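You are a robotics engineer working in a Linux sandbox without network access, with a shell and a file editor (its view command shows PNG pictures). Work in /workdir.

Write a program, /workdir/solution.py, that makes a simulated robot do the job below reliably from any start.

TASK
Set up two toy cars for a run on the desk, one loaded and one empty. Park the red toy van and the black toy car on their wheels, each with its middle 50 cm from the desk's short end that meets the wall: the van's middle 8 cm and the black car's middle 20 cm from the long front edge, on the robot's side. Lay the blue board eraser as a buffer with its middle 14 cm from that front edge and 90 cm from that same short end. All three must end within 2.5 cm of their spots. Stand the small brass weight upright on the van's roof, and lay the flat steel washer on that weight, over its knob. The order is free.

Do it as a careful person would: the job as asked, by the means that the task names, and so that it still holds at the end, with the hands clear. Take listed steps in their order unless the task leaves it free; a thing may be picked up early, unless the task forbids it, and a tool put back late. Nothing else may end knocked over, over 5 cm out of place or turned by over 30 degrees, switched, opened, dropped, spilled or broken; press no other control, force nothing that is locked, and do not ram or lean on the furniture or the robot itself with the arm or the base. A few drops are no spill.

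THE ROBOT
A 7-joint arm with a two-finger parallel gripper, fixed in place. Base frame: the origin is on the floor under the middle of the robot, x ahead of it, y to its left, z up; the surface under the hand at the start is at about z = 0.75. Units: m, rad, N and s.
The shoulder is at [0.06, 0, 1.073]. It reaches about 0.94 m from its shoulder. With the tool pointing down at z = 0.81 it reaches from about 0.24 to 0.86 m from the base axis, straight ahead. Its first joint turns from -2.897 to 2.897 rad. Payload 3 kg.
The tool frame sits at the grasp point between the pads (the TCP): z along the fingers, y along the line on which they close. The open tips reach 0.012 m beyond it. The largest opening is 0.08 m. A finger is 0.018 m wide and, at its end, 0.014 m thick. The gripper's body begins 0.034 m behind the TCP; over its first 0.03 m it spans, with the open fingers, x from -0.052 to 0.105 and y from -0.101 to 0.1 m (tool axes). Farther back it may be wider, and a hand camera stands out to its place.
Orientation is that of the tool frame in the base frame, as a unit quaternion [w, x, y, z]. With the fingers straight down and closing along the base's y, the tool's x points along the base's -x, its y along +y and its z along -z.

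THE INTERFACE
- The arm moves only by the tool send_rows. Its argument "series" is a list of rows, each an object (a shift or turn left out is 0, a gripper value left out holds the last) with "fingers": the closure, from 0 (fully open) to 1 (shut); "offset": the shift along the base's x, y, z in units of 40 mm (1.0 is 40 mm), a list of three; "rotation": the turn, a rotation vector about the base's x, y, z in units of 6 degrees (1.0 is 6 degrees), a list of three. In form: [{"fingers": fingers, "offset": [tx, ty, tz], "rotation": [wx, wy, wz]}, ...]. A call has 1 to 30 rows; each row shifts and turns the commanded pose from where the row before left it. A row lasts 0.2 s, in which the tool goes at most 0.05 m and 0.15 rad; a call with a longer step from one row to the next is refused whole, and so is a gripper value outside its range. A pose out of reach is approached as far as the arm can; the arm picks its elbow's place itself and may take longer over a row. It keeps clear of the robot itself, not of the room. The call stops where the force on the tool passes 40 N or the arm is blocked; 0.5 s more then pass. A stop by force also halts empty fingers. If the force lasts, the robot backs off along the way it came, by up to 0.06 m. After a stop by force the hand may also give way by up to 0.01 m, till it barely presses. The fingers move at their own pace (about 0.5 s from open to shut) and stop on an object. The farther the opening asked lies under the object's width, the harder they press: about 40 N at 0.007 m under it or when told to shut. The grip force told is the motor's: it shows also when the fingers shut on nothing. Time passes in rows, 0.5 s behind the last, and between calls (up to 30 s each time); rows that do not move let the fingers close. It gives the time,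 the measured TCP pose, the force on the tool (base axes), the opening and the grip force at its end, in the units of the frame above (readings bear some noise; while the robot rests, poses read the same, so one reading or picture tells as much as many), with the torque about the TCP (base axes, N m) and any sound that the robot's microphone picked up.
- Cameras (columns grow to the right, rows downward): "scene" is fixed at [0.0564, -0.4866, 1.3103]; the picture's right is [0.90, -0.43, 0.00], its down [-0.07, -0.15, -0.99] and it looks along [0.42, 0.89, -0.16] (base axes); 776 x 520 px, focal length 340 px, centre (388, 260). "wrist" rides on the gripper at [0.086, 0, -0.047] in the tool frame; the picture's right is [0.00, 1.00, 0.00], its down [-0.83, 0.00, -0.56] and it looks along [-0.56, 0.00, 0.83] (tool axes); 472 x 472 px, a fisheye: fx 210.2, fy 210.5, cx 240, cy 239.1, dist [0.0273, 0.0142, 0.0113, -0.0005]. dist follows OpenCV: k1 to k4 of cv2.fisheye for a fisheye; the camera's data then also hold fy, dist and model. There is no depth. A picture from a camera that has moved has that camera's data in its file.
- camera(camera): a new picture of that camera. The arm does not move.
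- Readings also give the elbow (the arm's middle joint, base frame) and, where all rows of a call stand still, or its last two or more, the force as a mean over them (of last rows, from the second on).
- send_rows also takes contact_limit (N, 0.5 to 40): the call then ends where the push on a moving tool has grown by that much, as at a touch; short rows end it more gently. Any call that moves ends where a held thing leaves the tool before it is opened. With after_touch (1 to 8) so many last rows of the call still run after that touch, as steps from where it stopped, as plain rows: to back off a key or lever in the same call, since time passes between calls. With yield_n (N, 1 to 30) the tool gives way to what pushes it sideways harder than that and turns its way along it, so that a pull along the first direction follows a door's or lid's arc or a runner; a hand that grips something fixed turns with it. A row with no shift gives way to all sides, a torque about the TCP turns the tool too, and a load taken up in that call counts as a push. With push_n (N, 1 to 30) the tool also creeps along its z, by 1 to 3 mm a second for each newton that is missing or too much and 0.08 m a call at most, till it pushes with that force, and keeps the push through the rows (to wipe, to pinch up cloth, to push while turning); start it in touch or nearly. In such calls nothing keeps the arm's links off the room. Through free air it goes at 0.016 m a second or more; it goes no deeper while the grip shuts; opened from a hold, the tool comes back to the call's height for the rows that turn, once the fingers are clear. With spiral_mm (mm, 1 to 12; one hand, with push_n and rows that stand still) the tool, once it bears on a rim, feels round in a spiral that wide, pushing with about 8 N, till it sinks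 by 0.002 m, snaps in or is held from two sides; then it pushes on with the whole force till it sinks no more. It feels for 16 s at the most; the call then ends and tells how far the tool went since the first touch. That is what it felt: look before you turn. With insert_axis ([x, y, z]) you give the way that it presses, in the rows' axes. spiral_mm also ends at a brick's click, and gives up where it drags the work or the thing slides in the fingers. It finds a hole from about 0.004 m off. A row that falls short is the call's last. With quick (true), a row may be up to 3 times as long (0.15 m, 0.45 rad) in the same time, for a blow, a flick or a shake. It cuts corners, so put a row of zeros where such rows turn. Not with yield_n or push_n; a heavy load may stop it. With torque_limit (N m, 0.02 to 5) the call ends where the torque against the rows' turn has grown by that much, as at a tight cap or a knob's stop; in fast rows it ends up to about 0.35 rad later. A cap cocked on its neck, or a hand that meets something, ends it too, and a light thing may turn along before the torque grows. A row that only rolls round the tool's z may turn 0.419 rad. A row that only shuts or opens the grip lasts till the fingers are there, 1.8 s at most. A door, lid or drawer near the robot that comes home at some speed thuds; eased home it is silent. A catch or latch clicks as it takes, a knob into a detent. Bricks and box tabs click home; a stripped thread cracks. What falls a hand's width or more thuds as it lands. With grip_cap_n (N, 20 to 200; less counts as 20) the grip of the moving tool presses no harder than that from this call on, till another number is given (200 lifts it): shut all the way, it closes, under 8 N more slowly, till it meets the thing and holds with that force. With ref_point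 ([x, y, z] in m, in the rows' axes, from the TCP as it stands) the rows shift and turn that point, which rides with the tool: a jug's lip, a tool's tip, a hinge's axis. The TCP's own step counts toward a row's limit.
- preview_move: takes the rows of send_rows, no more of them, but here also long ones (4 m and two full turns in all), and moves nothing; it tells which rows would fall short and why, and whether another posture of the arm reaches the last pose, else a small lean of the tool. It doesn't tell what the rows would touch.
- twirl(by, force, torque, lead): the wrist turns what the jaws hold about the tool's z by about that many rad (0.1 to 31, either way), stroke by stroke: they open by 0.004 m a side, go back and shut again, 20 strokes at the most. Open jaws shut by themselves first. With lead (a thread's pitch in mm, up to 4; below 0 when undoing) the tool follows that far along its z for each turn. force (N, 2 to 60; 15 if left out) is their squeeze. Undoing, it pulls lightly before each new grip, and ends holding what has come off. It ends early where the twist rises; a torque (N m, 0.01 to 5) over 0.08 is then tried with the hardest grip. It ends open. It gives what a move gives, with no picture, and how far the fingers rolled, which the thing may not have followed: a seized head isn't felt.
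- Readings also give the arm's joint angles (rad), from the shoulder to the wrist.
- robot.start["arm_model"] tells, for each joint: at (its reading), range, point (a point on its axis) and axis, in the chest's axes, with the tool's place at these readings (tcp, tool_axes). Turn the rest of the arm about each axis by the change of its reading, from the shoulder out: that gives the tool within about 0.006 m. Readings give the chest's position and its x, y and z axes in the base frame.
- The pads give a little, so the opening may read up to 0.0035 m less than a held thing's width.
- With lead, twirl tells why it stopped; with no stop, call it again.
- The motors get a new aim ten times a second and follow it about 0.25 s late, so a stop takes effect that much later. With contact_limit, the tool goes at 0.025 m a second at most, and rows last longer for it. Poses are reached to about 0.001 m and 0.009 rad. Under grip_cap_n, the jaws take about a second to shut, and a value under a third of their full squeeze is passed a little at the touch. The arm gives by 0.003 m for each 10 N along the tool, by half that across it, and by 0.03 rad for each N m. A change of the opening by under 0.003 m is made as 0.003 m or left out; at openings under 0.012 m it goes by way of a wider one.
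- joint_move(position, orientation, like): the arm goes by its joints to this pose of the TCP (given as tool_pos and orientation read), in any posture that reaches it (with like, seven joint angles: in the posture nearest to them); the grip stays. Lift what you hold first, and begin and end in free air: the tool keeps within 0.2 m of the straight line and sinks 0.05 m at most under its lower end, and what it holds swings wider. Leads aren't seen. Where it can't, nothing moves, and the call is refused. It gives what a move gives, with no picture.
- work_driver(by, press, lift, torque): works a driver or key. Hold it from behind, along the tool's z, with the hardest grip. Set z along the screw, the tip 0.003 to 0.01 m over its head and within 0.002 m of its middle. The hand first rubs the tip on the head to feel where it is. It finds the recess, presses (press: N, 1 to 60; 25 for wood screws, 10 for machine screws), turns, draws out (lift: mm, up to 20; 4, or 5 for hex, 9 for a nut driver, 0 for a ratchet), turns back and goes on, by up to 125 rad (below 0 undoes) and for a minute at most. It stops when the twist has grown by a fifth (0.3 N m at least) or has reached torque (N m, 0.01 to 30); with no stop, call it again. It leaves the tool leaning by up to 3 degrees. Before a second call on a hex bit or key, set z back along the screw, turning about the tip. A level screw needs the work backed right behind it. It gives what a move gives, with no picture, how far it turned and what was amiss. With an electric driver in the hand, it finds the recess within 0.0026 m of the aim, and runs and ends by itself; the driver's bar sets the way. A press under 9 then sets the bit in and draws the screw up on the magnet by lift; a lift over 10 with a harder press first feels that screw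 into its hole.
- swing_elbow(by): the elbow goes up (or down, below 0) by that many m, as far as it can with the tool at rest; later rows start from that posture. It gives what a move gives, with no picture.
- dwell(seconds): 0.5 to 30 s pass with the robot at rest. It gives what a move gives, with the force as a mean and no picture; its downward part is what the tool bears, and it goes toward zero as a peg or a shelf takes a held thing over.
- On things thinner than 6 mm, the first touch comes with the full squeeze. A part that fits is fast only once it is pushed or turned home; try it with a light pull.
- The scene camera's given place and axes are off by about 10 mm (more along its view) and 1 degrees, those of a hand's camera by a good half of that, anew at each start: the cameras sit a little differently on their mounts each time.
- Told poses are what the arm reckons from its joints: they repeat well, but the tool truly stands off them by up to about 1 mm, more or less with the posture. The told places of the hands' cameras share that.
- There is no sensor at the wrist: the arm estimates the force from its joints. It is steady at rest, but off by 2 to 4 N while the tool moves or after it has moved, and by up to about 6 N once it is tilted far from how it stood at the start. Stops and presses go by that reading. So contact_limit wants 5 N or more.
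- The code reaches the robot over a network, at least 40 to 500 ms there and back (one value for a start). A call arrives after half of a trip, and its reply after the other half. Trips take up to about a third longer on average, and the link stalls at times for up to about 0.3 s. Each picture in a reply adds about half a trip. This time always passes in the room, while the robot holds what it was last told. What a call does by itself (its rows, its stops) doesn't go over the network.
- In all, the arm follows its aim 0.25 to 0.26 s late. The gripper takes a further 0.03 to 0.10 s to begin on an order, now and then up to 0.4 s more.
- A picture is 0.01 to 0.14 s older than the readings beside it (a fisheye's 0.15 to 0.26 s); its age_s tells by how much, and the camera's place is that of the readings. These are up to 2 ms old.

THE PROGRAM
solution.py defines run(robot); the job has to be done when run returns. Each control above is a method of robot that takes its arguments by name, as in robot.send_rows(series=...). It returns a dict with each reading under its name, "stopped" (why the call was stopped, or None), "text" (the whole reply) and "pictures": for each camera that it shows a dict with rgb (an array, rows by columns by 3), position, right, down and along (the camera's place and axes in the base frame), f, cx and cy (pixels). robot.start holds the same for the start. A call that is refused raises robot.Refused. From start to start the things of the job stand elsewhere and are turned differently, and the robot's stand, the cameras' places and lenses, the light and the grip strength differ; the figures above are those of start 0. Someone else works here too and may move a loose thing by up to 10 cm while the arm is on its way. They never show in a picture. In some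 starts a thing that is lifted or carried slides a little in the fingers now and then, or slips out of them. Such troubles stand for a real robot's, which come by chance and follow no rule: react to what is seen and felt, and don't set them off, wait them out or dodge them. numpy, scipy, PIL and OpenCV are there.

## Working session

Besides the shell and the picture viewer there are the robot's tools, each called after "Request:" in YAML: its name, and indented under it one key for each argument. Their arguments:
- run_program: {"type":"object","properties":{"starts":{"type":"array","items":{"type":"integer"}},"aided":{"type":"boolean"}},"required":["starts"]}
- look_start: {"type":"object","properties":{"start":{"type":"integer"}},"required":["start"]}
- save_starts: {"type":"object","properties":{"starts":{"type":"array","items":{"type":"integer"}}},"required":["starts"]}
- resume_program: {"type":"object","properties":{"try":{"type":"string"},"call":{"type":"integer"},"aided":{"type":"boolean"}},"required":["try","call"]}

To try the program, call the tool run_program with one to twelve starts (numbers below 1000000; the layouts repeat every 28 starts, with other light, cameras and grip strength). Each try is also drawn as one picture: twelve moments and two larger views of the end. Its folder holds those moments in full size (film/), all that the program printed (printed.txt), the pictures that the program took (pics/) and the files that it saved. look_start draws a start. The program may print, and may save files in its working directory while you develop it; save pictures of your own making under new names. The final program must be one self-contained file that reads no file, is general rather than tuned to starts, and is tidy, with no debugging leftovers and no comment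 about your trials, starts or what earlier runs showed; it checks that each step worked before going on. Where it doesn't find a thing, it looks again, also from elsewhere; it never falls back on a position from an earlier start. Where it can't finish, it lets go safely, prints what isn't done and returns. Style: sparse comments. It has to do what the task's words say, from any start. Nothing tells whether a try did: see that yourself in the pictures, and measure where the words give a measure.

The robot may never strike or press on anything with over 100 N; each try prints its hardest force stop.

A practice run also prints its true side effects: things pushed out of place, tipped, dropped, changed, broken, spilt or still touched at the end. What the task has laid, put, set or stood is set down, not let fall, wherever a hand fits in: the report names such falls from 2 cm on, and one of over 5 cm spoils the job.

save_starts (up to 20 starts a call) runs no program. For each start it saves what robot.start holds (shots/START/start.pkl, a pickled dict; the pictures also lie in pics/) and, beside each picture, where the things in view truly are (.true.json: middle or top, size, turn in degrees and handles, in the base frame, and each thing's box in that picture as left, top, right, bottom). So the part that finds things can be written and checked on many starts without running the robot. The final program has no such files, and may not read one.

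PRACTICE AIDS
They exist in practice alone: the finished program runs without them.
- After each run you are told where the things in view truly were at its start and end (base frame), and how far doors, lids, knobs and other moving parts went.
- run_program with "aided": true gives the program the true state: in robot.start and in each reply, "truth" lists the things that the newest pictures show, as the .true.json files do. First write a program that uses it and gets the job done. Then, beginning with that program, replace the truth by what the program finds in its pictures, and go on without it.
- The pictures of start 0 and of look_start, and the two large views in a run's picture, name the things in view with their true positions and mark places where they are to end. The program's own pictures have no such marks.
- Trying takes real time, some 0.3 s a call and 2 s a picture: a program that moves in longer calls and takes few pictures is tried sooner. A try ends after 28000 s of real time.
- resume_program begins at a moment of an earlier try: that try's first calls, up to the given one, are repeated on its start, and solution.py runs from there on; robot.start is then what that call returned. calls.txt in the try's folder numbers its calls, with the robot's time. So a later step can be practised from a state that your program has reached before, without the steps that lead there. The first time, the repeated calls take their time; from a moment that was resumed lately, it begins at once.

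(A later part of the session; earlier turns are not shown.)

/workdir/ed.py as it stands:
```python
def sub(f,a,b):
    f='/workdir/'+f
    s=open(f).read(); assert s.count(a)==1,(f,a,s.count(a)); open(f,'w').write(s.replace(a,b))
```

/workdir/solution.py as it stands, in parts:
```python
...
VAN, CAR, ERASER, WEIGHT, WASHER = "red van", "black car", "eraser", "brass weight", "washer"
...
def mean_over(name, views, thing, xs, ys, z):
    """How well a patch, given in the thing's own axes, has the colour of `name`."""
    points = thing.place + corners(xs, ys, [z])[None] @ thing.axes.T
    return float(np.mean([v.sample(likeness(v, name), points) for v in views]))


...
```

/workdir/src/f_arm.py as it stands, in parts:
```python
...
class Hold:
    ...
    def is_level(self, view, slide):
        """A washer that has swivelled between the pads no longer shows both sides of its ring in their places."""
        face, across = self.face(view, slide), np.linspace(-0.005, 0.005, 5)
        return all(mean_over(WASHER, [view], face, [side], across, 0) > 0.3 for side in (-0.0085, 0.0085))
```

```bash
cd /workdir && cat tmp/t4.py; timeout 550 python3 tmp/t4.py 2>&1 | tail -60
```

```text
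import sys; sys.path.insert(0,'.'); sys.path.insert(0,'tmp')
from dev import *
S=src()
def ring(v,face):
    return [S['mean_over']('washer',[v],face,[x],[-0.005,-0.0025,0,0.0025,0.005],0) for x in (-0.0085,0.0085)]
def face_of(v,mid):
    return S['fit'](S['Thing']('washer',v.tcp+v.tool@mid+[0,0,0.00125],S['bearing'](-v.tool[:,0])),[v],(0,1))
D=pickle.load(open('tmp/j80662.pkl','rb'))
ref=None
for r in ('064','065','066','067'):
    for e in pickle.load(open(f'runs/{r}_start80662/x.pkl','rb')):
        v=mkview(S,e,D['mount'])
        if ref is None: ref=(face_of(v,np.array([0,0,0.011])).place-v.tcp)@v.tool
        print(r,e['tag'],e['all']['washer']['tilt'],np.round(ring(v,S['Thing']('washer',v.tcp+v.tool@ref,S['bearing'](-v.tool[:,0]))),2))
out=[]
for r,i,e,w,g,m,T in pickle.load(open('tmp/crown.pkl','rb')):
    v=mkview(S,e,m); f=face_of(v,np.array([0,0,0.011])); out.append((min(ring(v,f)),r,i,np.round(ring(v,f),2),round(f.score,2),np.round(w,1)))
for o in sorted(out,key=lambda o:o[0])[:10]: print(o)
print(np.percentile([o[0] for o in out],[5,25,50]))
064 start 0 [1. 1.]
064 down 0 [1.   0.62]
065 start 38 [0.03 0.01]
065 up 38 [0.02 0.07]
065 up 38 [0.   0.47]
066 start 1 [1. 1.]
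066 up 1 [1. 1.]
066 up 1 [1. 1.]
067 start 29 [0. 0.]
067 up 29 [0.   0.07]
067 up 29 [0.   0.73]
(1.0, '011_start1', 24, array([1., 1.]), np.float64(0.37), array([ 0.3, -0.2, 10.5]))
(1.0, '011_start2', 23, array([1., 1.]), np.float64(0.35), array([-0.5,  0.1, 10.9]))
(1.0, '011_start3', 33, array([1., 1.]), np.float64(0.36), array([ 0.1,  0.1, 10.7]))
(1.0, '013_start0', 54, array([1., 1.]), np.float64(0.16), array([-0.1, -0.5, 10.9]))
(1.0, '013_start0', 55, array([1., 1.]), np.float64(0.37), array([ 0.2, -0.4, 11.1]))
(1.0, '013_start4', 45, array([1., 1.]), np.float64(0.33), array([-0.4, -0.1, 11.7]))
(1.0, '013_start4', 50, array([1., 1.]), np.float64(0.29), array([-0.8,  0.1, 11.5]))
(1.0, '013_start4', 51, array([1., 1.]), np.float64(0.33), array([-0. ,  0. , 11.6]))
(1.0, '013_start5', 46, array([1., 1.]), np.float64(0.01), array([-0.2, -0.6, 11.2]))
(1.0, '013_start5', 47, array([1., 1.]), np.float64(0.31), array([-0.3,  0.3, 10.7]))
[1. 1. 1.]
```

```bash
cd /workdir && python3 - <<'E'
from ed import sub
sub('src/f_arm.py','''        """A washer that has swivelled between the pads no longer shows both sides of its ring in their places."""
        face, across = self.face(view, slide), np.linspace(-0.005, 0.005, 5)
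        return all(mean_over(WASHER, [view], face, [side], across, 0) > 0.3 for side in (-0.0085, 0.0085))
''','''        """A washer that has swivelled in the pads no longer shows its ring in place; the knob hides part of the far side."""
        face, across = self.face(view, slide), np.linspace(-0.005, 0.005, 5)
        far, near = (mean_over(WASHER, [view], face, [side], across, 0) for side in (-0.0085, 0.0085))
        return far > 0.3 and near > 0.85
''')
E
awk 'length>130' src/*.py; ./mk.sh; cp solution.py cand_070.py; rm -rf tmp/src_070; cp -r src tmp/src_070; python3 -m pyflakes solution.py 2>&1 | head
```

```text
1450 lines
python3.13: No module named pyflakes
```

Request:
run_program:
  starts: [80720,80749,80778,80807,90020,90049,90078,90107,90136,90165,90194,90223]

```text
start 80720: the program ran to its end; ended at 520 s after 264 calls; force stops 0; side effects: none; picture: runs/070_start80720/film.png
truly, at the start (base frame, m): red toy van middle [0.587, 0.16, 0.764], turned 45.0 degrees; oak desk middle [0.752, 0.349, 0.375], turned 45.0 degrees; black toy car middle [0.792, 0.318, 0.762], turned -17.0 degrees; board eraser middle [0.355, 0.317, 0.764], turned 45.0 degrees; twenty gram weight middle [0.501, 0.33, 0.758], turned 62.0 degrees; washer middle [0.55, 0.078, 0.751], turned -76.0 degrees; microphone mute key middle [0.54, 0.476, 0.925], slid to -0.0 (shut 0.0, open 0.002); microphone head middle [0.54, 0.476, 0.87], turned to -0.0 degrees (shut 0.0, open 35.0); desk microphone middle [0.54, 0.476, 0.8], turned 45.0 degrees; blue toy car middle [0.649, 0.384, 0.762], turned -56.0 degrees; portable drive middle [0.706, 0.3, 0.761], turned 124.0 degrees; top right desk drawer middle [0.472, 0.408, 0.614], slid to 0.0 (shut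 0.0, open 0.4); white bottle cap middle [0.654, 0.513, 0.76], turned 45.0 degrees; kit leaflet middle [0.443, 0.598, 0.751], its own corners [[0.453, 0.508, 0.75], [0.531, 0.578, 0.751], [0.432, 0.688, 0.75], [0.354, 0.618, 0.75]], 100% lying open
truly, at the end (base frame, m): red toy van middle [0.25, 0.43, 0.764], turned -45.0 degrees; oak desk middle [0.752, 0.349, 0.375], turned 45.0 degrees; black toy car middle [0.335, 0.515, 0.762], turned -46.0 degrees; board eraser middle [0.574, 0.189, 0.764], turned 45.0 degrees; twenty gram weight middle [0.242, 0.438, 0.782], turned 62.0 degrees; washer middle [0.241, 0.437, 0.785], turned -75.0 degrees; black car front right wheel middle [0.344, 0.491, 0.756], turned to 2.3 degrees (shut 0.0, open 360.0); microphone mute key middle [0.54, 0.476, 0.925], slid to -0.0 (shut 0.0, open 0.002); microphone head middle [0.54, 0.476, 0.87], turned to -0.0 degrees (shut 0.0, open 35.0); kit leaflet middle [0.443, 0.598, 0.751], its own corners [[0.453, 0.508, 0.75], [0.531, 0.578, 0.751], [0.432, 0.688, 0.75], [0.354, 0.618, 0.75]], 100% lying open; desk microphone middle [0.54, 0.476, 0.8], turned 45.0 degrees; phone home key middle [0.433, 0.716, 0.761], slid to -0.0 (shut 0.0, open 0.002); open bead bag middle [0.3, 0.818, 0.759]; top right desk drawer middle [0.472, 0.408, 0.614], slid to 0.0 (shut 0.0, open 0.4); pen middle [0.489, 0.746, 0.765], turned 48.0 degrees
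truly, parts that move: microphone mute key slides from 0 (shut) to 2 (open) mm: -0 at the start, -0 to -0 on the way, -0 at the end; microphone head turns from 0 (shut) to 35 (open) degrees: -0 at the start, -0 to -0 on the way, -0 at the end; top right desk drawer slides from 0 (shut) to 400 (open) mm: 0 at the start, 0 to 0 on the way, 0 at the end; phone home key slides from 0 (shut) to 2 (open) mm: -0 at the start, -0 to -0 on the way, -0 at the end; top left desk drawer slides from 0 (shut) to 400 (open) mm: 0 at the start, 0 to 0 on the way, 0 at the end; monitor screen turns from 0 (shut) to 15 (open) degrees: -0 at the start, -0 to -0 on the way, -0 at the end; red van rear left wheel turns from 0 (shut) to 360 (open) degrees: 0 at the start, -11 to 0 on the way, -11 at the end; red van front left wheel turns from 0 (shut) to 360 (open) degrees: 0 at the start, -13.5 to 0 on the way, -13.5 at the end
washer: it slipped from the fingers
Done.

start 80749: the program ran to its end; ended at 477 s after 233 calls; force stops 0; side effects: none; picture: runs/070_start80749/film.png
truly, at the start (base frame, m): red toy van middle [0.49, 0.112, 0.764], turned 45.0 degrees; oak desk middle [0.681, 0.349, 0.375], turned 45.0 degrees; black toy car middle [0.721, 0.318, 0.762], turned -17.0 degrees; board eraser middle [0.417, 0.195, 0.764], turned 45.0 degrees; twenty gram weight middle [0.257, 0.351, 0.758], turned -38.0 degrees; washer middle [0.604, 0.018, 0.751], turned 5.0 degrees; portable drive middle [0.636, 0.3, 0.761], turned 124.0 degrees; microphone mute key middle [0.469, 0.476, 0.925], slid to -0.0 (shut 0.0, open 0.002); blue toy car middle [0.578, 0.384, 0.762], turned -56.0 degrees; microphone head middle [0.469, 0.476, 0.87], turned to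 -0.0 degrees (shut 0.0, open 35.0); soft measuring tape middle [0.741, -0.097, 0.757], its own corners [[0.715, -0.118, 0.751], [0.943, -0.302, 0.75], [0.956, -0.292, 0.75], [0.714, -0.118, 0.767]], 57% lying open; desk microphone middle [0.469, 0.476, 0.8], turned 45.0 degrees
truly, at the end (base frame, m): red toy van middle [0.177, 0.433, 0.764], turned -45.0 degrees; oak desk middle [0.681, 0.349, 0.375], turned 45.0 degrees; black toy car middle [0.263, 0.519, 0.762], turned -45.0 degrees; board eraser middle [0.502, 0.191, 0.764], turned 45.0 degrees; twenty gram weight middle [0.168, 0.44, 0.782], turned -38.0 degrees; washer middle [0.168, 0.439, 0.785], turned 35.0 degrees; black car front right wheel middle [0.273, 0.495, 0.756], turned to -4.0 degrees (shut 0.0, open 360.0); microphone mute key middle [0.469, 0.476, 0.925], slid to -0.0 (shut 0.0, open 0.002); microphone head middle [0.469, 0.476, 0.87], turned to -0.0 degrees (shut 0.0, open 35.0); kit leaflet middle [0.372, 0.598, 0.751], its own corners [[0.382, 0.508, 0.75], [0.46, 0.578, 0.751], [0.361, 0.688, 0.75], [0.283, 0.618, 0.75]], 100% lying open; desk microphone middle [0.469, 0.476, 0.8], turned 45.0 degrees; phone home key middle [0.362, 0.716, 0.761], slid to -0.0 (shut 0.0, open 0.002); open bead bag middle [0.229, 0.818, 0.759]; top right desk drawer middle [0.401, 0.408, 0.614], slid to 0.0 (shut 0.0, open 0.4); pen middle [0.418, 0.746, 0.765], turned 48.0 degrees
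truly, parts that move: microphone mute key slides from 0 (shut) to 2 (open) mm: -0 at the start, -0 to -0 on the way, -0 at the end; microphone head turns from 0 (shut) to 35 (open) degrees: -0 at the start, -0 to -0 on the way, -0 at the end; top left desk drawer slides from 0 (shut) to 400 (open) mm: 0 at the start, 0 to 0 on the way, 0 at the end; phone home key slides from 0 (shut) to 2 (open) mm: -0 at the start, -0 to -0 on the way, -0 at the end; monitor screen turns from 0 (shut) to 15 (open) degrees: -0 at the start, -0 to -0 on the way, -0 at the end; top right desk drawer slides from 0 (shut) to 400 (open) mm: 0 at the start, 0 to 0 on the way, 0 at the end; red van front left wheel turns from 0 (shut) to 360 (open) degrees: 0 at the start, -2.1 to 0.4 on the way, -2.1 at the end; red van rear left wheel turns from 0 (shut) to 360 (open) degrees: 0 at the start, -1.7 to 0.2 on the way, -1.7 at the end
Done.

start 80778: the program ran to its end; ended at 639 s after 265 calls; force stops 0; side effects: none; picture: runs/070_start80778/film.png
truly, at the start (base frame, m): red toy van middle [0.552, 0.177, 0.764], turned 45.0 degrees; oak desk middle [0.681, 0.349, 0.375], turned 45.0 degrees; black toy car middle [0.721, 0.318, 0.762], turned -17.0 degrees; board eraser middle [0.442, 0.272, 0.764], turned 45.0 degrees; twenty gram weight middle [0.345, 0.42, 0.758], turned -141.0 degrees; washer middle [0.58, 0.056, 0.751], turned -160.0 degrees; microphone mute key middle [0.469, 0.476, 0.925], slid to -0.0 (shut 0.0, open 0.002); microphone head middle [0.469, 0.476, 0.87], turned to -0.0 degrees (shut 0.0, open 35.0); desk microphone middle [0.469, 0.476, 0.8], turned 45.0 degrees; kit leaflet middle [0.372, 0.598, 0.751], its own corners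 [[0.383, 0.508, 0.75], [0.461, 0.578, 0.751], [0.362, 0.688, 0.75], [0.284, 0.618, 0.75]], 100% lying open; blue toy car middle [0.578, 0.384, 0.762], turned -56.0 degrees; top right desk drawer middle [0.402, 0.408, 0.614], slid to 0.0 (shut 0.0, open 0.4)
truly, at the end (base frame, m): red toy van middle [0.177, 0.432, 0.764], turned -45.0 degrees; oak desk middle [0.681, 0.349, 0.375], turned 45.0 degrees; black toy car middle [0.264, 0.516, 0.762], turned -45.0 degrees; board eraser middle [0.502, 0.189, 0.764], turned 45.0 degrees; twenty gram weight middle [0.168, 0.44, 0.782], turned -141.0 degrees; washer middle [0.167, 0.44, 0.785], turned -159.0 degrees; microphone mute key middle [0.469, 0.476, 0.925], slid to -0.0 (shut 0.0, open 0.002); microphone head middle [0.469, 0.476, 0.87], turned to -0.0 degrees (shut 0.0, open 35.0); kit leaflet middle [0.372, 0.598, 0.751], its own corners [[0.383, 0.508, 0.75], [0.461, 0.578, 0.751], [0.362, 0.688, 0.75], [0.284, 0.618, 0.75]], 100% lying open; desk microphone middle [0.469, 0.476, 0.8], turned 45.0 degrees; phone home key middle [0.362, 0.716, 0.761], slid to -0.0 (shut 0.0, open 0.002); open bead bag middle [0.229, 0.818, 0.759]; top right desk drawer middle [0.402, 0.408, 0.614], slid to 0.0 (shut 0.0, open 0.4); pen middle [0.418, 0.746, 0.765], turned 48.0 degrees; top left desk drawer middle [0.095, 0.715, 0.614], slid to 0.0 (shut 0.0, open 0.4)
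truly, parts that move: microphone mute key slides from 0 (shut) to 2 (open) mm: -0 at the start, -0 to -0 on the way, -0 at the end; microphone head turns from 0 (shut) to 35 (open) degrees: -0 at the start, -0 to -0 on the way, -0 at the end; top right desk drawer slides from 0 (shut) to 400 (open) mm: 0 at the start, 0 to 0 on the way, 0 at the end; phone home key slides from 0 (shut) to 2 (open) mm: -0 at the start, -0 to -0 on the way, -0 at the end; top left desk drawer slides from 0 (shut) to 400 (open) mm: 0 at the start, 0 to 0 on the way, 0 at the end; monitor screen turns from 0 (shut) to 15 (open) degrees: -0 at the start, -0 to -0 on the way, -0 at the end; red van rear left wheel turns from 0 (shut) to 360 (open) degrees: 0 at the start, -6.4 to 0 on the way, -4.6 at the end; monitor power key slides from 0 (shut) to 2 (open) mm: -0 at the start, -0 to -0 on the way, -0 at the end
eraser: the eraser has moved
Done.

start 80807: the program ran to its end; ended at 660 s after 297 calls; force stops 0; side effects: none; picture: runs/070_start80807/film.png
truly, at the start (base frame, m): red toy van middle [0.531, 0.087, 0.764], turned 45.0 degrees; oak desk middle [0.717, 0.313, 0.375], turned 45.0 degrees; black toy car middle [0.757, 0.283, 0.762], turned -17.0 degrees; board eraser middle [0.371, 0.39, 0.764], turned 45.0 degrees; twenty gram weight middle [0.466, 0.279, 0.758], turned -139.0 degrees; washer middle [0.522, 0.256, 0.751], turned 81.0 degrees; microphone mute key middle [0.504, 0.44, 0.925], slid to -0.0 (shut 0.0, open 0.002); microphone head middle [0.504, 0.44, 0.87], turned to -0.0 degrees (shut 0.0, open 35.0); desk microphone middle [0.504, 0.44, 0.8], turned 45.0 degrees; blue toy car middle [0.614, 0.349, 0.762], turned -56.0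 degrees; portable drive middle [0.671, 0.265, 0.761], turned 124.0 degrees; white bottle cap middle [0.619, 0.477, 0.76], turned 45.0 degrees; top right desk drawer middle [0.437, 0.373, 0.614], slid to 0.0 (shut 0.0, open 0.4); kit leaflet middle [0.407, 0.563, 0.751], its own corners [[0.418, 0.473, 0.75], [0.496, 0.543, 0.751], [0.397, 0.653, 0.75], [0.319, 0.583, 0.75]], 100% lying open; microphone cord middle [0.582, 0.574, 0.781]
truly, at the end (base frame, m): red toy van middle [0.215, 0.394, 0.764], turned -46.0 degrees; oak desk middle [0.717, 0.313, 0.375], turned 45.0 degrees; black toy car middle [0.299, 0.48, 0.762], turned -45.0 degrees; board eraser middle [0.539, 0.153, 0.764], turned 45.0 degrees; twenty gram weight middle [0.205, 0.401, 0.782], turned -156.0 degrees; washer middle [0.204, 0.402, 0.785], turned 77.0 degrees; black car front right wheel middle [0.308, 0.456, 0.756], turned to 241.7 degrees (shut 0.0, open 360.0); microphone head middle [0.504, 0.44, 0.87], turned to -0.0 degrees (shut 0.0, open 35.0); kit leaflet middle [0.407, 0.563, 0.751], its own corners [[0.418, 0.473, 0.75], [0.496, 0.543, 0.751], [0.397, 0.653, 0.75], [0.319, 0.583, 0.75]], 100% lying open; desk microphone middle [0.504, 0.44, 0.8], turned 45.0 degrees; phone home key middle [0.398, 0.68, 0.761], slid to -0.0 (shut 0.0, open 0.002); open bead bag middle [0.265, 0.782, 0.759]; top right desk drawer middle [0.437, 0.373, 0.614], slid to 0.0 (shut 0.0, open 0.4); pen middle [0.453, 0.711, 0.765], turned 48.0 degrees
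truly, parts that move: microphone mute key slides from 0 (shut) to 2 (open) mm: -0 at the start, -0 to -0 on the way, -0 at the end; microphone head turns from 0 (shut) to 35 (open) degrees: -0 at the start, -0 to -0 on the way, -0 at the end; top right desk drawer slides from 0 (shut) to 400 (open) mm: 0 at the start, 0 to 0 on the way, 0 at the end; phone home key slides from 0 (shut) to 2 (open) mm: -0 at the start, -0 to -0 on the way, -0 at the end; top left desk drawer slides from 0 (shut) to 400 (open) mm: 0 at the start, 0 to 0 on the way, 0 at the end; monitor screen turns from 0 (shut) to 15 (open) degrees: -0 at the start, -0 to -0 on the way, -0 at the end; red van front left wheel turns from 0 (shut) to 360 (open) degrees: 0 at the start, -0.4 to 15.5 on the way, 15.5 at the end; red van rear left wheel turns from 0 (shut) to 360 (open) degrees: 0 at the start, 0 to 16 on the way, 16 at the end
eraser: it slipped from the fingers
black car: it slipped from the fingers
Done.

start 90020: the program ran to its end; ended at 528 s after 248 calls; force stops 0; side effects: none; picture: runs/070_start90020/film.png
truly, at the start (base frame, m): red toy van middle [0.663, 0.165, 0.764], turned 45.0 degrees; oak desk middle [0.787, 0.313, 0.375], turned 45.0 degrees; black toy car middle [0.833, 0.302, 0.762], turned -17.0 degrees; board eraser middle [0.54, 0.136, 0.764], turned 45.0 degrees; twenty gram weight middle [0.575, 0.04, 0.758], turned 24.0 degrees; washer middle [0.719, -0.035, 0.751], turned -76.0 degrees; microphone mute key middle [0.575, 0.44, 0.925], slid to -0.0 (shut 0.0, open 0.002); microphone head middle [0.575, 0.44, 0.87], turned to -0.0 degrees (shut 0.0, open 35.0); kit leaflet middle [0.478, 0.563, 0.751], its own corners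 [[0.489, 0.473, 0.75], [0.567, 0.543, 0.751], [0.468, 0.653, 0.75], [0.39, 0.583, 0.75]], 100% lying open; desk microphone middle [0.575, 0.44, 0.8], turned 45.0 degrees; open bead bag middle [0.335, 0.782, 0.759]; top right desk drawer middle [0.508, 0.373, 0.614], slid to 0.0 (shut 0.0, open 0.4); pen middle [0.524, 0.711, 0.765], turned 48.0 degrees
truly, at the end (base frame, m): red toy van middle [0.284, 0.393, 0.764], turned -35.0 degrees; oak desk middle [0.787, 0.313, 0.375], turned 45.0 degrees; black toy car middle [0.373, 0.478, 0.762], turned -45.0 degrees; board eraser middle [0.611, 0.152, 0.764], turned 45.0 degrees; twenty gram weight middle [0.275, 0.399, 0.782], turned 28.0 degrees; washer middle [0.274, 0.397, 0.785], turned -16.0 degrees; black car front right wheel middle [0.382, 0.455, 0.756], turned to 6.3 degrees (shut 0.0, open 360.0); microphone mute key middle [0.575, 0.44, 0.925], slid to -0.0 (shut 0.0, open 0.002); microphone head middle [0.575, 0.44, 0.87], turned to -0.0 degrees (shut 0.0, open 35.0); kit leaflet middle [0.478, 0.563, 0.751], its own corners [[0.489, 0.473, 0.75], [0.567, 0.543, 0.751], [0.468, 0.653, 0.75], [0.39, 0.583, 0.75]], 100% lying open; desk microphone middle [0.575, 0.44, 0.8], turned 45.0 degrees; phone home key middle [0.468, 0.68, 0.761], slid to -0.0 (shut 0.0, open 0.002); open bead bag middle [0.335, 0.782, 0.759]; top right desk drawer middle [0.508, 0.373, 0.614], slid to 0.0 (shut 0.0, open 0.4); pen middle [0.524, 0.711, 0.765], turned 48.0 degrees
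truly, parts that move: microphone mute key slides from 0 (shut) to 2 (open) mm: -0 at the start, -0 to -0 on the way, -0 at the end; microphone head turns from 0 (shut) to 35 (open) degrees: -0 at the start, -0 to -0 on the way, -0 at the end; top right desk drawer slides from 0 (shut) to 400 (open) mm: 0 at the start, 0 to 0 on the way, 0 at the end; top left desk drawer slides from 0 (shut) to 400 (open) mm: 0 at the start, 0 to 0 on the way, 0 at the end; phone home key slides from 0 (shut) to 2 (open) mm: -0 at the start, -0 to -0 on the way, -0 at the end; monitor screen turns from 0 (shut) to 15 (open) degrees: -0 at the start, -0 to -0 on the way, -0 at the end; red van rear left wheel turns from 0 (shut) to 360 (open) degrees: 0 at the start, -168.3 to 0 on the way, -167.9 at the end; red van front left wheel turns from 0 (shut) to 360 (open) degrees: 0 at the start, 0 to 132.3 on the way, 132.3 at the end
brass weight: it slipped from the fingers
Done.

start 90049: the program ran to its end; ended at 518 s after 252 calls; force stops 0; side effects: none; picture: runs/070_start90049/film.png
truly, at the start (base frame, m): red toy van middle [0.559, 0.163, 0.764], turned 45.0 degrees; oak desk middle [0.787, 0.384, 0.375], turned 45.0 degrees; black toy car middle [0.827, 0.354, 0.762], turned -17.0 degrees; board eraser middle [0.39, 0.348, 0.764], turned 45.0 degrees; twenty gram weight middle [0.585, 0.378, 0.758], turned -83.0 degrees; washer middle [0.58, 0.106, 0.751], turned -51.0 degrees; microphone mute key middle [0.575, 0.511, 0.925], slid to -0.0 (shut 0.0, open 0.002); microphone head middle [0.575, 0.511, 0.87], turned to -0.0 degrees (shut 0.0, open 35.0); kit leaflet middle [0.478, 0.634, 0.751], its own corners [[0.489, 0.543, 0.75],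 [0.567, 0.614, 0.751], [0.467, 0.724, 0.75], [0.389, 0.653, 0.75]], 100% lying open; desk microphone middle [0.575, 0.511, 0.8], turned 45.0 degrees; top right desk drawer middle [0.508, 0.444, 0.614], slid to 0.0 (shut 0.0, open 0.4); phone home key middle [0.468, 0.751, 0.761], slid to -0.0 (shut 0.0, open 0.002)
truly, at the end (base frame, m): red toy van middle [0.283, 0.47, 0.764], turned -45.0 degrees; oak desk middle [0.787, 0.384, 0.375], turned 45.0 degrees; black toy car middle [0.37, 0.551, 0.762], turned -46.0 degrees; board eraser middle [0.609, 0.226, 0.764], turned 45.0 degrees; twenty gram weight middle [0.273, 0.48, 0.782], turned -84.0 degrees; washer middle [0.274, 0.479, 0.785], turned -49.0 degrees; black car front right wheel middle [0.379, 0.527, 0.756], turned to -4.0 degrees (shut 0.0, open 360.0); microphone mute key middle [0.575, 0.511, 0.925], slid to -0.0 (shut 0.0, open 0.002); microphone head middle [0.575, 0.511, 0.87], turned to -0.0 degrees (shut 0.0, open 35.0); kit leaflet middle [0.478, 0.634, 0.751], its own corners [[0.489, 0.543, 0.75], [0.567, 0.614, 0.751], [0.467, 0.724, 0.75], [0.389, 0.653, 0.75]], 100% lying open; desk microphone middle [0.575, 0.511, 0.8], turned 45.0 degrees; phone home key middle [0.468, 0.751, 0.761], slid to -0.0 (shut 0.0, open 0.002); open bead bag middle [0.335, 0.853, 0.759]; top right desk drawer middle [0.508, 0.444, 0.614], slid to 0.0 (shut 0.0, open 0.4); pen middle [0.524, 0.781, 0.765], turned 48.0 degrees; top left desk drawer middle [0.201, 0.751, 0.614], slid to 0.0 (shut 0.0, open 0.4)
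truly, parts that move: microphone mute key slides from 0 (shut) to 2 (open) mm: -0 at the start, -0 to -0 on the way, -0 at the end; microphone head turns from 0 (shut) to 35 (open) degrees: -0 at the start, -0 to -0 on the way, -0 at the end; top right desk drawer slides from 0 (shut) to 400 (open) mm: 0 at the start, 0 to 0 on the way, 0 at the end; phone home key slides from 0 (shut) to 2 (open) mm: -0 at the start, -0 to -0 on the way, -0 at the end; top left desk drawer slides from 0 (shut) to 400 (open) mm: 0 at the start, 0 to 0 on the way, 0 at the end; red van front left wheel turns from 0 (shut) to 360 (open) degrees: 0 at the start, -17.1 to 0 on the way, -17.1 at the end; red van rear left wheel turns from 0 (shut) to 360 (open) degrees: 0 at the start, -19.1 to 0 on the way, -19.1 at the end; monitor power key slides from 0 (shut) to 2 (open) mm: -0 at the start, -0 to -0 on the way, -0 at the end
Done.

start 90078: the program ran to its end; ended at 545 s after 260 calls; force stops 0; side effects: none; picture: runs/070_start90078/film.png
truly, at the start (base frame, m): red toy van middle [0.623, 0.189, 0.764], turned 45.0 degrees; oak desk middle [0.752, 0.349, 0.375], turned 45.0 degrees; black toy car middle [0.819, 0.318, 0.762], turned -17.0 degrees; board eraser middle [0.444, 0.28, 0.764], turned 45.0 degrees; twenty gram weight middle [0.663, 0.1, 0.758], turned -132.0 degrees; washer middle [0.518, 0.285, 0.751], turned 110.0 degrees; microphone mute key middle [0.54, 0.476, 0.925], slid to -0.0 (shut 0.0, open 0.002); kit leaflet middle [0.443, 0.598, 0.751], its own corners [[0.453, 0.508, 0.75], [0.531, 0.578, 0.751], [0.432, 0.688, 0.75], [0.354, 0.618, 0.75]], 100% lying open; microphone head middle [0.54, 0.476, 0.87], turned to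 -0.0 degrees (shut 0.0, open 35.0); desk microphone middle [0.54, 0.476, 0.8], turned 45.0 degrees; open bead bag middle [0.3, 0.818, 0.759]; pen middle [0.489, 0.746, 0.765], turned 48.0 degrees; mobile phone middle [0.48, 0.762, 0.755], turned 45.0 degrees; top left desk drawer middle [0.166, 0.715, 0.614], slid to 0.0 (shut 0.0, open 0.4); top right desk drawer middle [0.472, 0.408, 0.614], slid to 0.0 (shut 0.0, open 0.4); microphone cord middle [0.617, 0.61, 0.781]
truly, at the end (base frame, m): red toy van middle [0.248, 0.431, 0.764], turned -45.0 degrees; oak desk middle [0.752, 0.349, 0.375], turned 45.0 degrees; black toy car middle [0.335, 0.515, 0.762], turned -45.0 degrees; board eraser middle [0.573, 0.189, 0.764], turned 45.0 degrees; twenty gram weight middle [0.24, 0.438, 0.782], turned -131.0 degrees; washer middle [0.238, 0.439, 0.785], turned 107.0 degrees; microphone mute key middle [0.54, 0.476, 0.925], slid to -0.0 (shut 0.0, open 0.002); microphone head middle [0.54, 0.476, 0.87], turned to -0.0 degrees (shut 0.0, open 35.0); kit leaflet middle [0.443, 0.598, 0.751], its own corners [[0.453, 0.508, 0.75], [0.531, 0.578, 0.751], [0.432, 0.688, 0.75], [0.354, 0.618, 0.75]], 100% lying open; desk microphone middle [0.54, 0.476, 0.8], turned 45.0 degrees; phone home key middle [0.433, 0.716, 0.761], slid to -0.0 (shut 0.0, open 0.002); open bead bag middle [0.3, 0.818, 0.759]; top right desk drawer middle [0.472, 0.408, 0.614], slid to 0.0 (shut 0.0, open 0.4); pen middle [0.489, 0.746, 0.765], turned 48.0 degrees
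truly, parts that move: microphone mute key slides from 0 (shut) to 2 (open) mm: -0 at the start, -0 to -0 on the way, -0 at the end; microphone head turns from 0 (shut) to 35 (open) degrees: -0 at the start, -0 to -0 on the way, -0 at the end; top left desk drawer slides from 0 (shut) to 400 (open) mm: 0 at the start, 0 to 0 on the way, 0 at the end; top right desk drawer slides from 0 (shut) to 400 (open) mm: 0 at the start, 0 to 0 on the way, 0 at the end; phone home key slides from 0 (shut) to 2 (open) mm: -0 at the start, -0 to -0 on the way, -0 at the end; monitor screen turns from 0 (shut) to 15 (open) degrees: -0 at the start, -0 to -0 on the way, -0 at the end; blue car rear right wheel turns from 0 (shut) to 360 (open) degrees: 2.1 at the start, 2.1 to 2.1 on the way, 2.1 at the end; red van rear left wheel turns from 0 (shut) to 360 (open) degrees: 0 at the start, -10.1 to 0.1 on the way, -10.1 at the end
washer: the fingers did not get the washer
Done.

start 90107: the program ran to its end; ended at 614 s after 268 calls; force stops 0; side effects: none; picture: runs/070_start90107/film.png
truly, at the start (base frame, m): red toy van middle [0.556, 0.085, 0.764], turned 45.0 degrees; oak desk middle [0.752, 0.278, 0.375], turned 45.0 degrees; black toy car middle [0.792, 0.247, 0.762], turned -17.0 degrees; board eraser middle [0.512, 0.163, 0.764], turned 45.0 degrees; twenty gram weight middle [0.481, 0.085, 0.758], turned -55.0 degrees; washer middle [0.663, -0.05, 0.751], turned 169.0 degrees; microphone mute key middle [0.54, 0.405, 0.925], slid to -0.0 (shut 0.0, open 0.002); microphone head middle [0.54, 0.405, 0.87], turned to -0.0 degrees (shut 0.0, open 35.0); kit leaflet middle [0.443, 0.527, 0.751], its own corners [[0.453, 0.437, 0.75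], [0.531, 0.507, 0.751], [0.432, 0.618, 0.75], [0.354, 0.547, 0.75]], 100% lying open; desk microphone middle [0.54, 0.405, 0.8], turned 45.0 degrees; pen middle [0.489, 0.675, 0.765], turned 48.0 degrees; microphone cord middle [0.617, 0.539, 0.781]; top right desk drawer middle [0.472, 0.338, 0.614], slid to 0.0 (shut 0.0, open 0.4); blue toy car middle [0.649, 0.314, 0.762], turned -56.0 degrees; open bead bag middle [0.3, 0.747, 0.759]; white bottle cap middle [0.654, 0.442, 0.76], turned 45.0 degrees
truly, at the end (base frame, m): red toy van middle [0.248, 0.361, 0.764], turned -46.0 degrees; oak desk middle [0.752, 0.278, 0.375], turned 45.0 degrees; black toy car middle [0.334, 0.445, 0.762], turned -45.0 degrees; board eraser middle [0.572, 0.118, 0.764], turned 45.0 degrees; twenty gram weight middle [0.24, 0.369, 0.782], turned -55.0 degrees; washer middle [0.239, 0.369, 0.785], turned 171.0 degrees; microphone head middle [0.54, 0.405, 0.87], turned to -0.0 degrees (shut 0.0, open 35.0); kit leaflet middle [0.443, 0.527, 0.751], its own corners [[0.453, 0.437, 0.75], [0.531, 0.507, 0.751], [0.432, 0.618, 0.75], [0.354, 0.547, 0.75]], 100% lying open; desk microphone middle [0.54, 0.405, 0.8], turned 45.0 degrees; open bead bag middle [0.3, 0.747, 0.759]; top right desk drawer middle [0.472, 0.338, 0.614], slid to 0.0 (shut 0.0, open 0.4); pen middle [0.489, 0.675, 0.765], turned 48.0 degrees; top left desk drawer middle [0.166, 0.644, 0.614], slid to 0.0 (shut 0.0, open 0.4)
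truly, parts that move: microphone mute key slides from 0 (shut) to 2 (open) mm: -0 at the start, -0 to -0 on the way, -0 at the end; microphone head turns from 0 (shut) to 35 (open) degrees: -0 at the start, -0 to -0 on the way, -0 at the end; top right desk drawer slides from 0 (shut) to 400 (open) mm: 0 at the start, 0 to 0 on the way, 0 at the end; top left desk drawer slides from 0 (shut) to 400 (open) mm: 0 at the start, 0 to 0 on the way, 0 at the end; phone home key slides from 0 (shut) to 2 (open) mm: -0 at the start, -0 to -0 on the way, -0 at the end; monitor screen turns from 0 (shut) to 15 (open) degrees: -0 at the start, -0 to -0 on the way, -0 at the end; red van front left wheel turns from 0 (shut) to 360 (open) degrees: 0 at the start, -6.8 to 0 on the way, -6.8 at the end; red van rear left wheel turns from 0 (shut) to 360 (open) degrees: 0 at the start, -9.1 to 0 on the way, -9.1 at the end
black car: it slipped from the fingers
Done.

start 90136: the program ran to its end; ended at 765 s after 329 calls; force stops 0; side effects: none; picture: runs/070_start90136/film.png
truly, at the start (base frame, m): red toy van middle [0.629, 0.224, 0.764], turned 45.0 degrees; oak desk middle [0.752, 0.349, 0.375], turned 45.0 degrees; black toy car middle [0.792, 0.318, 0.762], turned -17.0 degrees; board eraser middle [0.521, 0.324, 0.764], turned 45.0 degrees; twenty gram weight middle [0.407, 0.301, 0.758], turned -59.0 degrees; washer middle [0.607, 0.015, 0.751], turned 22.0 degrees; soft measuring tape middle [0.811, -0.097, 0.757], its own corners [[0.785, -0.118, 0.751], [1.014, -0.302, 0.75], [1.026, -0.292, 0.75], [0.785, -0.118, 0.767]], 57% lying open
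truly, at the end (base frame, m): red toy van middle [0.248, 0.43, 0.764], turned -46.0 degrees; oak desk middle [0.752, 0.349, 0.375], turned 45.0 degrees; black toy car middle [0.334, 0.514, 0.762], turned -39.0 degrees; board eraser middle [0.574, 0.188, 0.764], turned 45.0 degrees; twenty gram weight middle [0.239, 0.438, 0.782], turned -60.0 degrees; washer middle [0.237, 0.437, 0.785], turned 25.0 degrees; black car front right wheel middle [0.346, 0.491, 0.756], turned to 285.0 degrees (shut 0.0, open 360.0); microphone mute key middle [0.54, 0.476, 0.925], slid to -0.0 (shut 0.0, open 0.002); microphone head middle [0.54, 0.476, 0.87], turned to -0.0 degrees (shut 0.0, open 35.0); kit leaflet middle [0.443, 0.598, 0.751], its own corners [[0.453, 0.508, 0.75], [0.531, 0.578, 0.751], [0.432, 0.688, 0.75], [0.354, 0.618, 0.75]], 100% lying open; desk microphone middle [0.54, 0.476, 0.8], turned 45.0 degrees; phone home key middle [0.433, 0.716, 0.761], slid to -0.0 (shut 0.0, open 0.002); open bead bag middle [0.3, 0.818, 0.759]; top right desk drawer middle [0.472, 0.408, 0.614], slid to 0.0 (shut 0.0, open 0.4); pen middle [0.489, 0.746, 0.765], turned 48.0 degrees
truly, parts that move: microphone mute key slides from 0 (shut) to 2 (open) mm: -0 at the start, -0 to -0 on the way, -0 at the end; microphone head turns from 0 (shut) to 35 (open) degrees: -0 at the start, -0 to -0 on the way, -0 at the end; phone home key slides from 0 (shut) to 2 (open) mm: -0 at the start, -0 to -0 on the way, -0 at the end; top left desk drawer slides from 0 (shut) to 400 (open) mm: 0 at the start, 0 to 0 on the way, 0 at the end; top right desk drawer slides from 0 (shut) to 400 (open) mm: 0 at the start, 0 to 0 on the way, 0 at the end; red van rear left wheel turns from 0 (shut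) to 360 (open) degrees: 0 at the start, -53.6 to 0 on the way, -53.6 at the end; red van front left wheel turns from 0 (shut) to 360 (open) degrees: 0 at the start, 0 to 225.9 on the way, 225.4 at the end; monitor power key slides from 0 (shut) to 2 (open) mm: -0 at the start, -0 to -0 on the way, -0 at the end
red van: it slipped from the fingers
black car: it slipped from the fingers
Done.

start 90165: the program ran to its end; ended at 613 s after 291 calls; force stops 0; side effects: none; picture: runs/070_start90165/film.png
truly, at the start (base frame, m): red toy van middle [0.643, 0.223, 0.764], turned 45.0 degrees; oak desk middle [0.752, 0.349, 0.375], turned 45.0 degrees; black toy car middle [0.792, 0.318, 0.762], turned -17.0 degrees; board eraser middle [0.383, 0.423, 0.764], turned 45.0 degrees; twenty gram weight middle [0.523, 0.393, 0.758], turned -150.0 degrees; washer middle [0.647, 0.005, 0.751], turned -27.0 degrees; microphone head middle [0.54, 0.476, 0.87], turned to -0.0 degrees (shut 0.0, open 35.0)
truly, at the end (base frame, m): red toy van middle [0.251, 0.429, 0.764], turned -46.0 degrees; oak desk middle [0.752, 0.349, 0.375], turned 45.0 degrees; black toy car middle [0.334, 0.515, 0.762], turned -45.0 degrees; board eraser middle [0.574, 0.187, 0.764], turned 44.0 degrees; twenty gram weight middle [0.241, 0.435, 0.782], turned 179.0 degrees; washer middle [0.24, 0.436, 0.785], turned -28.0 degrees; black car front right wheel middle [0.344, 0.491, 0.756], turned to -2.3 degrees (shut 0.0, open 360.0); microphone head middle [0.54, 0.476, 0.87], turned to -0.0 degrees (shut 0.0, open 35.0); kit leaflet middle [0.443, 0.598, 0.751], its own corners [[0.453, 0.508, 0.75], [0.531, 0.578, 0.751], [0.432, 0.688, 0.75], [0.354, 0.618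, 0.75]], 100% lying open; desk microphone middle [0.54, 0.476, 0.8], turned 45.0 degrees; phone home key middle [0.433, 0.716, 0.761], slid to -0.0 (shut 0.0, open 0.002); open bead bag middle [0.3, 0.818, 0.759]; top right desk drawer middle [0.472, 0.408, 0.614], slid to 0.0 (shut 0.0, open 0.4); pen middle [0.489, 0.746, 0.765], turned 48.0 degrees
truly, parts that move: microphone head turns from 0 (shut) to 35 (open) degrees: -0 at the start, -0 to -0 on the way, -0 at the end; top left desk drawer slides from 0 (shut) to 400 (open) mm: 0 at the start, 0 to 0 on the way, 0 at the end; top right desk drawer slides from 0 (shut) to 400 (open) mm: 0 at the start, 0 to 0 on the way, 0 at the end; microphone mute key slides from 0 (shut) to 2 (open) mm: -0 at the start, -0 to -0 on the way, -0 at the end; phone home key slides from 0 (shut) to 2 (open) mm: -0 at the start, -0 to -0 on the way, -0 at the end; monitor screen turns from 0 (shut) to 15 (open) degrees: -0 at the start, -0 to -0 on the way, -0 at the end; monitor power key slides from 0 (shut) to 2 (open) mm: -0 at the start, -0 to -0 on the way, -0 at the end; red van rear right wheel turns from 0 (shut) to 360 (open) degrees: 0 at the start, -794.9 to 0 on the way, -794.9 at the end
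red van: it slipped from the fingers
red van: it slipped from the fingers
Done.

start 90194: the program ran to its end; ended at 692 s after 356 calls; force stops 0; side effects: none; picture: runs/070_start90194/film.png
truly, at the start (base frame, m): red toy van middle [0.633, 0.19, 0.764], turned 45.0 degrees; oak desk middle [0.752, 0.349, 0.375], turned 45.0 degrees; black toy car middle [0.792, 0.318, 0.762], turned -17.0 degrees; board eraser middle [0.344, 0.373, 0.764], turned 45.0 degrees; twenty gram weight middle [0.479, 0.251, 0.758], turned -103.0 degrees; washer middle [0.509, 0.087, 0.751], turned -126.0 degrees; microphone mute key middle [0.54, 0.476, 0.925], slid to -0.0 (shut 0.0, open 0.002); microphone head middle [0.54, 0.476, 0.87], turned to -0.0 degrees (shut 0.0, open 35.0); kit leaflet middle [0.443, 0.598, 0.751], its own corners [[0.453, 0.508, 0.75], [0.531, 0.578, 0.751], [0.432, 0.688, 0.75], [0.354, 0.618, 0.75]], 100% lying open; desk microphone middle [0.54, 0.476, 0.8], turned 45.0 degrees
truly, at the end (base frame, m): red toy van middle [0.249, 0.431, 0.764], turned -46.0 degrees; oak desk middle [0.752, 0.349, 0.375], turned 45.0 degrees; black toy car middle [0.337, 0.516, 0.762], turned -45.0 degrees; board eraser middle [0.575, 0.19, 0.764], turned 45.0 degrees; twenty gram weight middle [0.239, 0.439, 0.782], turned -104.0 degrees; washer middle [0.238, 0.439, 0.785], turned -122.0 degrees; black car front right wheel middle [0.346, 0.493, 0.756], turned to 250.7 degrees (shut 0.0, open 360.0); microphone head middle [0.54, 0.476, 0.87], turned to -0.0 degrees (shut 0.0, open 35.0); kit leaflet middle [0.443, 0.598, 0.751], its own corners [[0.453, 0.508, 0.75], [0.531, 0.578, 0.751], [0.432, 0.688, 0.75], [0.354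, 0.618, 0.75]], 100% lying open; desk microphone middle [0.54, 0.476, 0.8], turned 45.0 degrees; phone home key middle [0.433, 0.716, 0.761], slid to -0.0 (shut 0.0, open 0.002); open bead bag middle [0.3, 0.818, 0.759]; top right desk drawer middle [0.472, 0.408, 0.614], slid to 0.0 (shut 0.0, open 0.4); pen middle [0.489, 0.746, 0.765], turned 48.0 degrees
truly, parts that move: microphone mute key slides from 0 (shut) to 2 (open) mm: -0 at the start, -0 to -0 on the way, -0 at the end; microphone head turns from 0 (shut) to 35 (open) degrees: -0 at the start, -0 to -0 on the way, -0 at the end; top left desk drawer slides from 0 (shut) to 400 (open) mm: 0 at the start, 0 to 0 on the way, 0 at the end; phone home key slides from 0 (shut) to 2 (open) mm: -0 at the start, -0 to -0 on the way, -0 at the end; monitor screen turns from 0 (shut) to 15 (open) degrees: -0 at the start, -0 to -0 on the way, -0 at the end; top right desk drawer slides from 0 (shut) to 400 (open) mm: 0 at the start, 0 to 0 on the way, 0 at the end; red van rear left wheel turns from 0 (shut) to 360 (open) degrees: 0 at the start, -1.9 to 0 on the way, -1.1 at the end; monitor power key slides from 0 (shut) to 2 (open) mm: -0 at the start, -0 to -0 on the way, -0 at the end
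eraser: the eraser has moved
black car: it slipped from the fingers
washer: it slipped from the fingers
Done.

start 90223: the program ran to its end; ended at 940 s after 431 calls; force stops 0; side effects: none; picture: runs/070_start90223/film.png
truly, at the start (base frame, m): red toy van middle [0.541, 0.091, 0.764], turned 45.0 degrees; oak desk middle [0.717, 0.313, 0.375], turned 45.0 degrees; black toy car middle [0.757, 0.283, 0.762], turned -17.0 degrees; board eraser middle [0.373, 0.215, 0.764], turned 45.0 degrees; twenty gram weight middle [0.441, 0.29, 0.758], turned -151.0 degrees; washer middle [0.566, 0.027, 0.751], turned 159.0 degrees; microphone mute key middle [0.504, 0.44, 0.925], slid to -0.0 (shut 0.0, open 0.002); microphone head middle [0.504, 0.44, 0.87], turned to -0.0 degrees (shut 0.0, open 35.0); portable drive middle [0.671, 0.265, 0.761], turned 124.0 degrees; blue toy car middle [0.614, 0.349, 0.762], turned -56.0 degrees; desk microphone middle [0.504, 0.44, 0.8], turned 45.0 degrees; white bottle cap middle [0.619, 0.477, 0.76], turned 45.0 degrees; top right desk drawer middle [0.437, 0.373, 0.614], slid to 0.0 (shut 0.0, open 0.4); kit leaflet middle [0.407, 0.563, 0.751], its own corners [[0.418, 0.473, 0.75], [0.496, 0.543, 0.751], [0.397, 0.653, 0.75], [0.319, 0.583, 0.75]], 100% lying open
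truly, at the end (base frame, m): red toy van middle [0.214, 0.397, 0.764], turned -45.0 degrees; oak desk middle [0.717, 0.313, 0.375], turned 45.0 degrees; black toy car middle [0.299, 0.48, 0.762], turned -43.0 degrees; board eraser middle [0.539, 0.154, 0.764], turned 45.0 degrees; twenty gram weight middle [0.205, 0.404, 0.782], turned 164.0 degrees; washer middle [0.203, 0.404, 0.785], turned 130.0 degrees; black car front right wheel middle [0.31, 0.456, 0.756], turned to 34.7 degrees (shut 0.0, open 360.0); microphone head middle [0.504, 0.44, 0.87], turned to -0.0 degrees (shut 0.0, open 35.0); kit leaflet middle [0.407, 0.563, 0.751], its own corners [[0.418, 0.473, 0.75], [0.496, 0.543, 0.751], [0.397, 0.653, 0.75], [0.319, 0.583, 0.75]], 100% lying open; desk microphone middle [0.504, 0.44, 0.8], turned 45.0 degrees; phone home key middle [0.398, 0.68, 0.761], slid to -0.0 (shut 0.0, open 0.002); open bead bag middle [0.265, 0.782, 0.759]; top right desk drawer middle [0.437, 0.373, 0.614], slid to 0.0 (shut 0.0, open 0.4); pen middle [0.453, 0.711, 0.765], turned 48.0 degrees
truly, parts that move: microphone mute key slides from 0 (shut) to 2 (open) mm: -0 at the start, -0 to -0 on the way, -0 at the end; microphone head turns from 0 (shut) to 35 (open) degrees: -0 at the start, -0 to -0 on the way, -0 at the end; top right desk drawer slides from 0 (shut) to 400 (open) mm: 0 at the start, 0 to 0 on the way, 0 at the end; top left desk drawer slides from 0 (shut) to 400 (open) mm: 0 at the start, 0 to 0 on the way, 0 at the end; phone home key slides from 0 (shut) to 2 (open) mm: -0 at the start, -0 to -0 on the way, -0 at the end; monitor screen turns from 0 (shut) to 15 (open) degrees: -0 at the start, -0 to -0 on the way, -0 at the end; red van front left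 wheel turns from 0 (shut) to 360 (open) degrees: 0 at the start, -28.5 to 0 on the way, -28.5 at the end; red van rear left wheel turns from 0 (shut) to 360 (open) degrees: 0 at the start, -32.6 to 0 on the way, -32.6 at the end
red van: the brass weight has moved
black car: it slipped from the fingers
brass weight: it slipped from the fingers
red van: the brass weight has moved
red van: the brass weight has moved
washer: it slipped from the fingers
Done.
```

```bash
cd /workdir && cp cand_070.py good_070.py; cat tmp/meas.py; cat tmp/e2.py; ls runs/070_start90223; cat runs/070_start90223/printed.txt
```

```text
import numpy as np
# start: desk, van, car, eraser, weight, washer (from the reports)
RUN='062'
R={80024:[(.787,.313),(.285,.394),(.37,.479),(.61,.154),(.277,.401),(.278,.401)],
80053:[(.787,.384),(.283,.467),(.373,.551),(.61,.224),(.275,.474),(.274,.475)],
80082:[(.752,.349),(.25,.431),(.335,.515),(.574,.188),(.241,.439),(.239,.439)],
80111:[(.752,.278),(.248,.361),(.333,.446),(.572,.12),(.24,.371),(.239,.372)],
80140:[(.752,.349),(.25,.432),(.335,.516),(.574,.188),(.241,.44),(.239,.441)],
80169:[(.752,.349),(.25,.429),(.335,.514),(.574,.188),(.242,.437),(.241,.437)],
80198:[(.752,.349),(.254,.427),(.335,.515),(.574,.188),(.242,.44),(.241,.441)],
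80227:[(.717,.314),(.213,.397),(.299,.48),(.539,.154),(.206,.404),(.205,.404)],
80256:[(.717,.384),(.213,.467),(.299,.551),(.537,.225),(.204,.475),(.203,.476)],
80285:[(.787,.384),(.284,.467),(.37,.551),(.609,.225),(.275,.475),(.274,.475)],
80314:[(.752,.42),(.25,.501),(.336,.585),(.574,.259),(.241,.509),(.239,.509)],
80343:[(.787,.384),(.285,.466),(.369,.552),(.608,.225),(.277,.477),(.277,.478)]}
G=np.array([(-.504,.083),(-.419,.168),(-.179,-.158)])
for k,v in R.items():
    v=np.array(v); print(k,np.round(1000*np.linalg.norm(v[1:4]-v[0]-G,axis=1),1),'washer-weight',round(1000*np.linalg.norm(v[4]-v[5]),1),'weight-van',round(1000*np.linalg.norm(v[4]-v[1]),1))
import sys; sys.path.insert(0,'.'); sys.path.insert(0,'tmp')
from dev import *
import io,contextlib
with contextlib.redirect_stdout(io.StringIO()): from meas import R,RUN
S=src(); ims=[]
for k,v in R.items():
    P=cleanrun(S,RUN+'_start%d'%k)
    for e in (P[-1],):
        c=proj(e[1],[*v[4],0.781]); im=crop(e[1]['rgb'],c,50,320); cv2.putText(im,str(k),(5,20),0,0.6,(255,255,255),2); ims.append(im)
sheet(ims,4)
calls.txt
film
film.png
pics
printed.txt
solution.py
red van: the brass weight has moved
black car: it slipped from the fingers
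brass weight: it slipped from the fingers
red van: the brass weight has moved
red van: the brass weight has moved
washer: it slipped from the fingers
Done.
```

```bash
cd /workdir && cat > tmp/meas.py <<'E'
import numpy as np
# start: desk, van, car, eraser, weight, washer (from the reports)
RUN='070'
R={80720:[(.752,.349),(.25,.43),(.335,.515),(.574,.189),(.242,.438),(.241,.437)],
80749:[(.681,.349),(.177,.433),(.263,.519),(.502,.191),(.168,.44),(.168,.439)],
80778:[(.681,.349),(.177,.432),(.264,.516),(.502,.189),(.168,.44),(.167,.44)],
80807:[(.717,.313),(.215,.394),(.299,.48),(.539,.153),(.205,.401),(.204,.402)],
90020:[(.787,.313),(.284,.393),(.373,.478),(.611,.152),(.275,.399),(.274,.397)],
90049:[(.787,.384),(.283,.47),(.37,.551),(.609,.226),(.273,.48),(.274,.479)],
90078:[(.752,.349),(.248,.431),(.335,.515),(.573,.189),(.24,.438),(.238,.439)],
90107:[(.752,.278),(.248,.361),(.334,.445),(.572,.118),(.24,.369),(.239,.369)],
90136:[(.752,.349),(.248,.43),(.334,.514),(.574,.188),(.239,.438),(.237,.437)],
90165:[(.752,.349),(.251,.429),(.334,.515),(.574,.187),(.241,.435),(.24,.436)],
90194:[(.752,.349),(.249,.431),(.337,.516),(.575,.19),(.239,.439),(.238,.439)],
90223:[(.717,.313),(.214,.397),(.299,.48),(.539,.154),(.205,.404),(.203,.404)]}
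G=np.array([(-.504,.083),(-.419,.168),(-.179,-.158)])
for k,v in R.items():
    v=np.array(v); print(k,np.round(1000*np.linalg.norm(v[1:4]-v[0]-G,axis=1),1),'washer-weight',round(1000*np.linalg.norm(v[4]-v[5]),1),'weight-van',round(1000*np.linalg.norm(v[4]-v[1]),1))
E
python3 tmp/meas.py; python3 tmp/e2.py
```

```text
80720 [2.8 2.8 2.2] washer-weight 1.4 weight-van 11.3
80749 [1.  2.2 0. ] washer-weight 1.0 weight-van 11.4
80778 [0.  2.2 2. ] washer-weight 1.0 weight-van 12.0
80807 [2.8 1.4 2.2] washer-weight 1.4 weight-van 12.2
90020 [3.2 5.8 4.2] washer-weight 2.2 weight-van 10.8
90049 [3.  2.2 1. ] washer-weight 1.4 weight-van 14.1
90078 [1.  2.8 2. ] washer-weight 2.2 weight-van 10.6
90107 [0.  1.4 2.2] washer-weight 1.0 weight-van 11.3
90136 [2.  3.2 3.2] washer-weight 2.2 weight-van 12.0
90165 [4.2 2.2 4.1] washer-weight 1.4 weight-van 11.7
90194 [1.4 4.1 2.2] washer-weight 1.0 weight-van 12.8
90223 [1.4 1.4 1.4] washer-weight 2.0 weight-van 11.4
```

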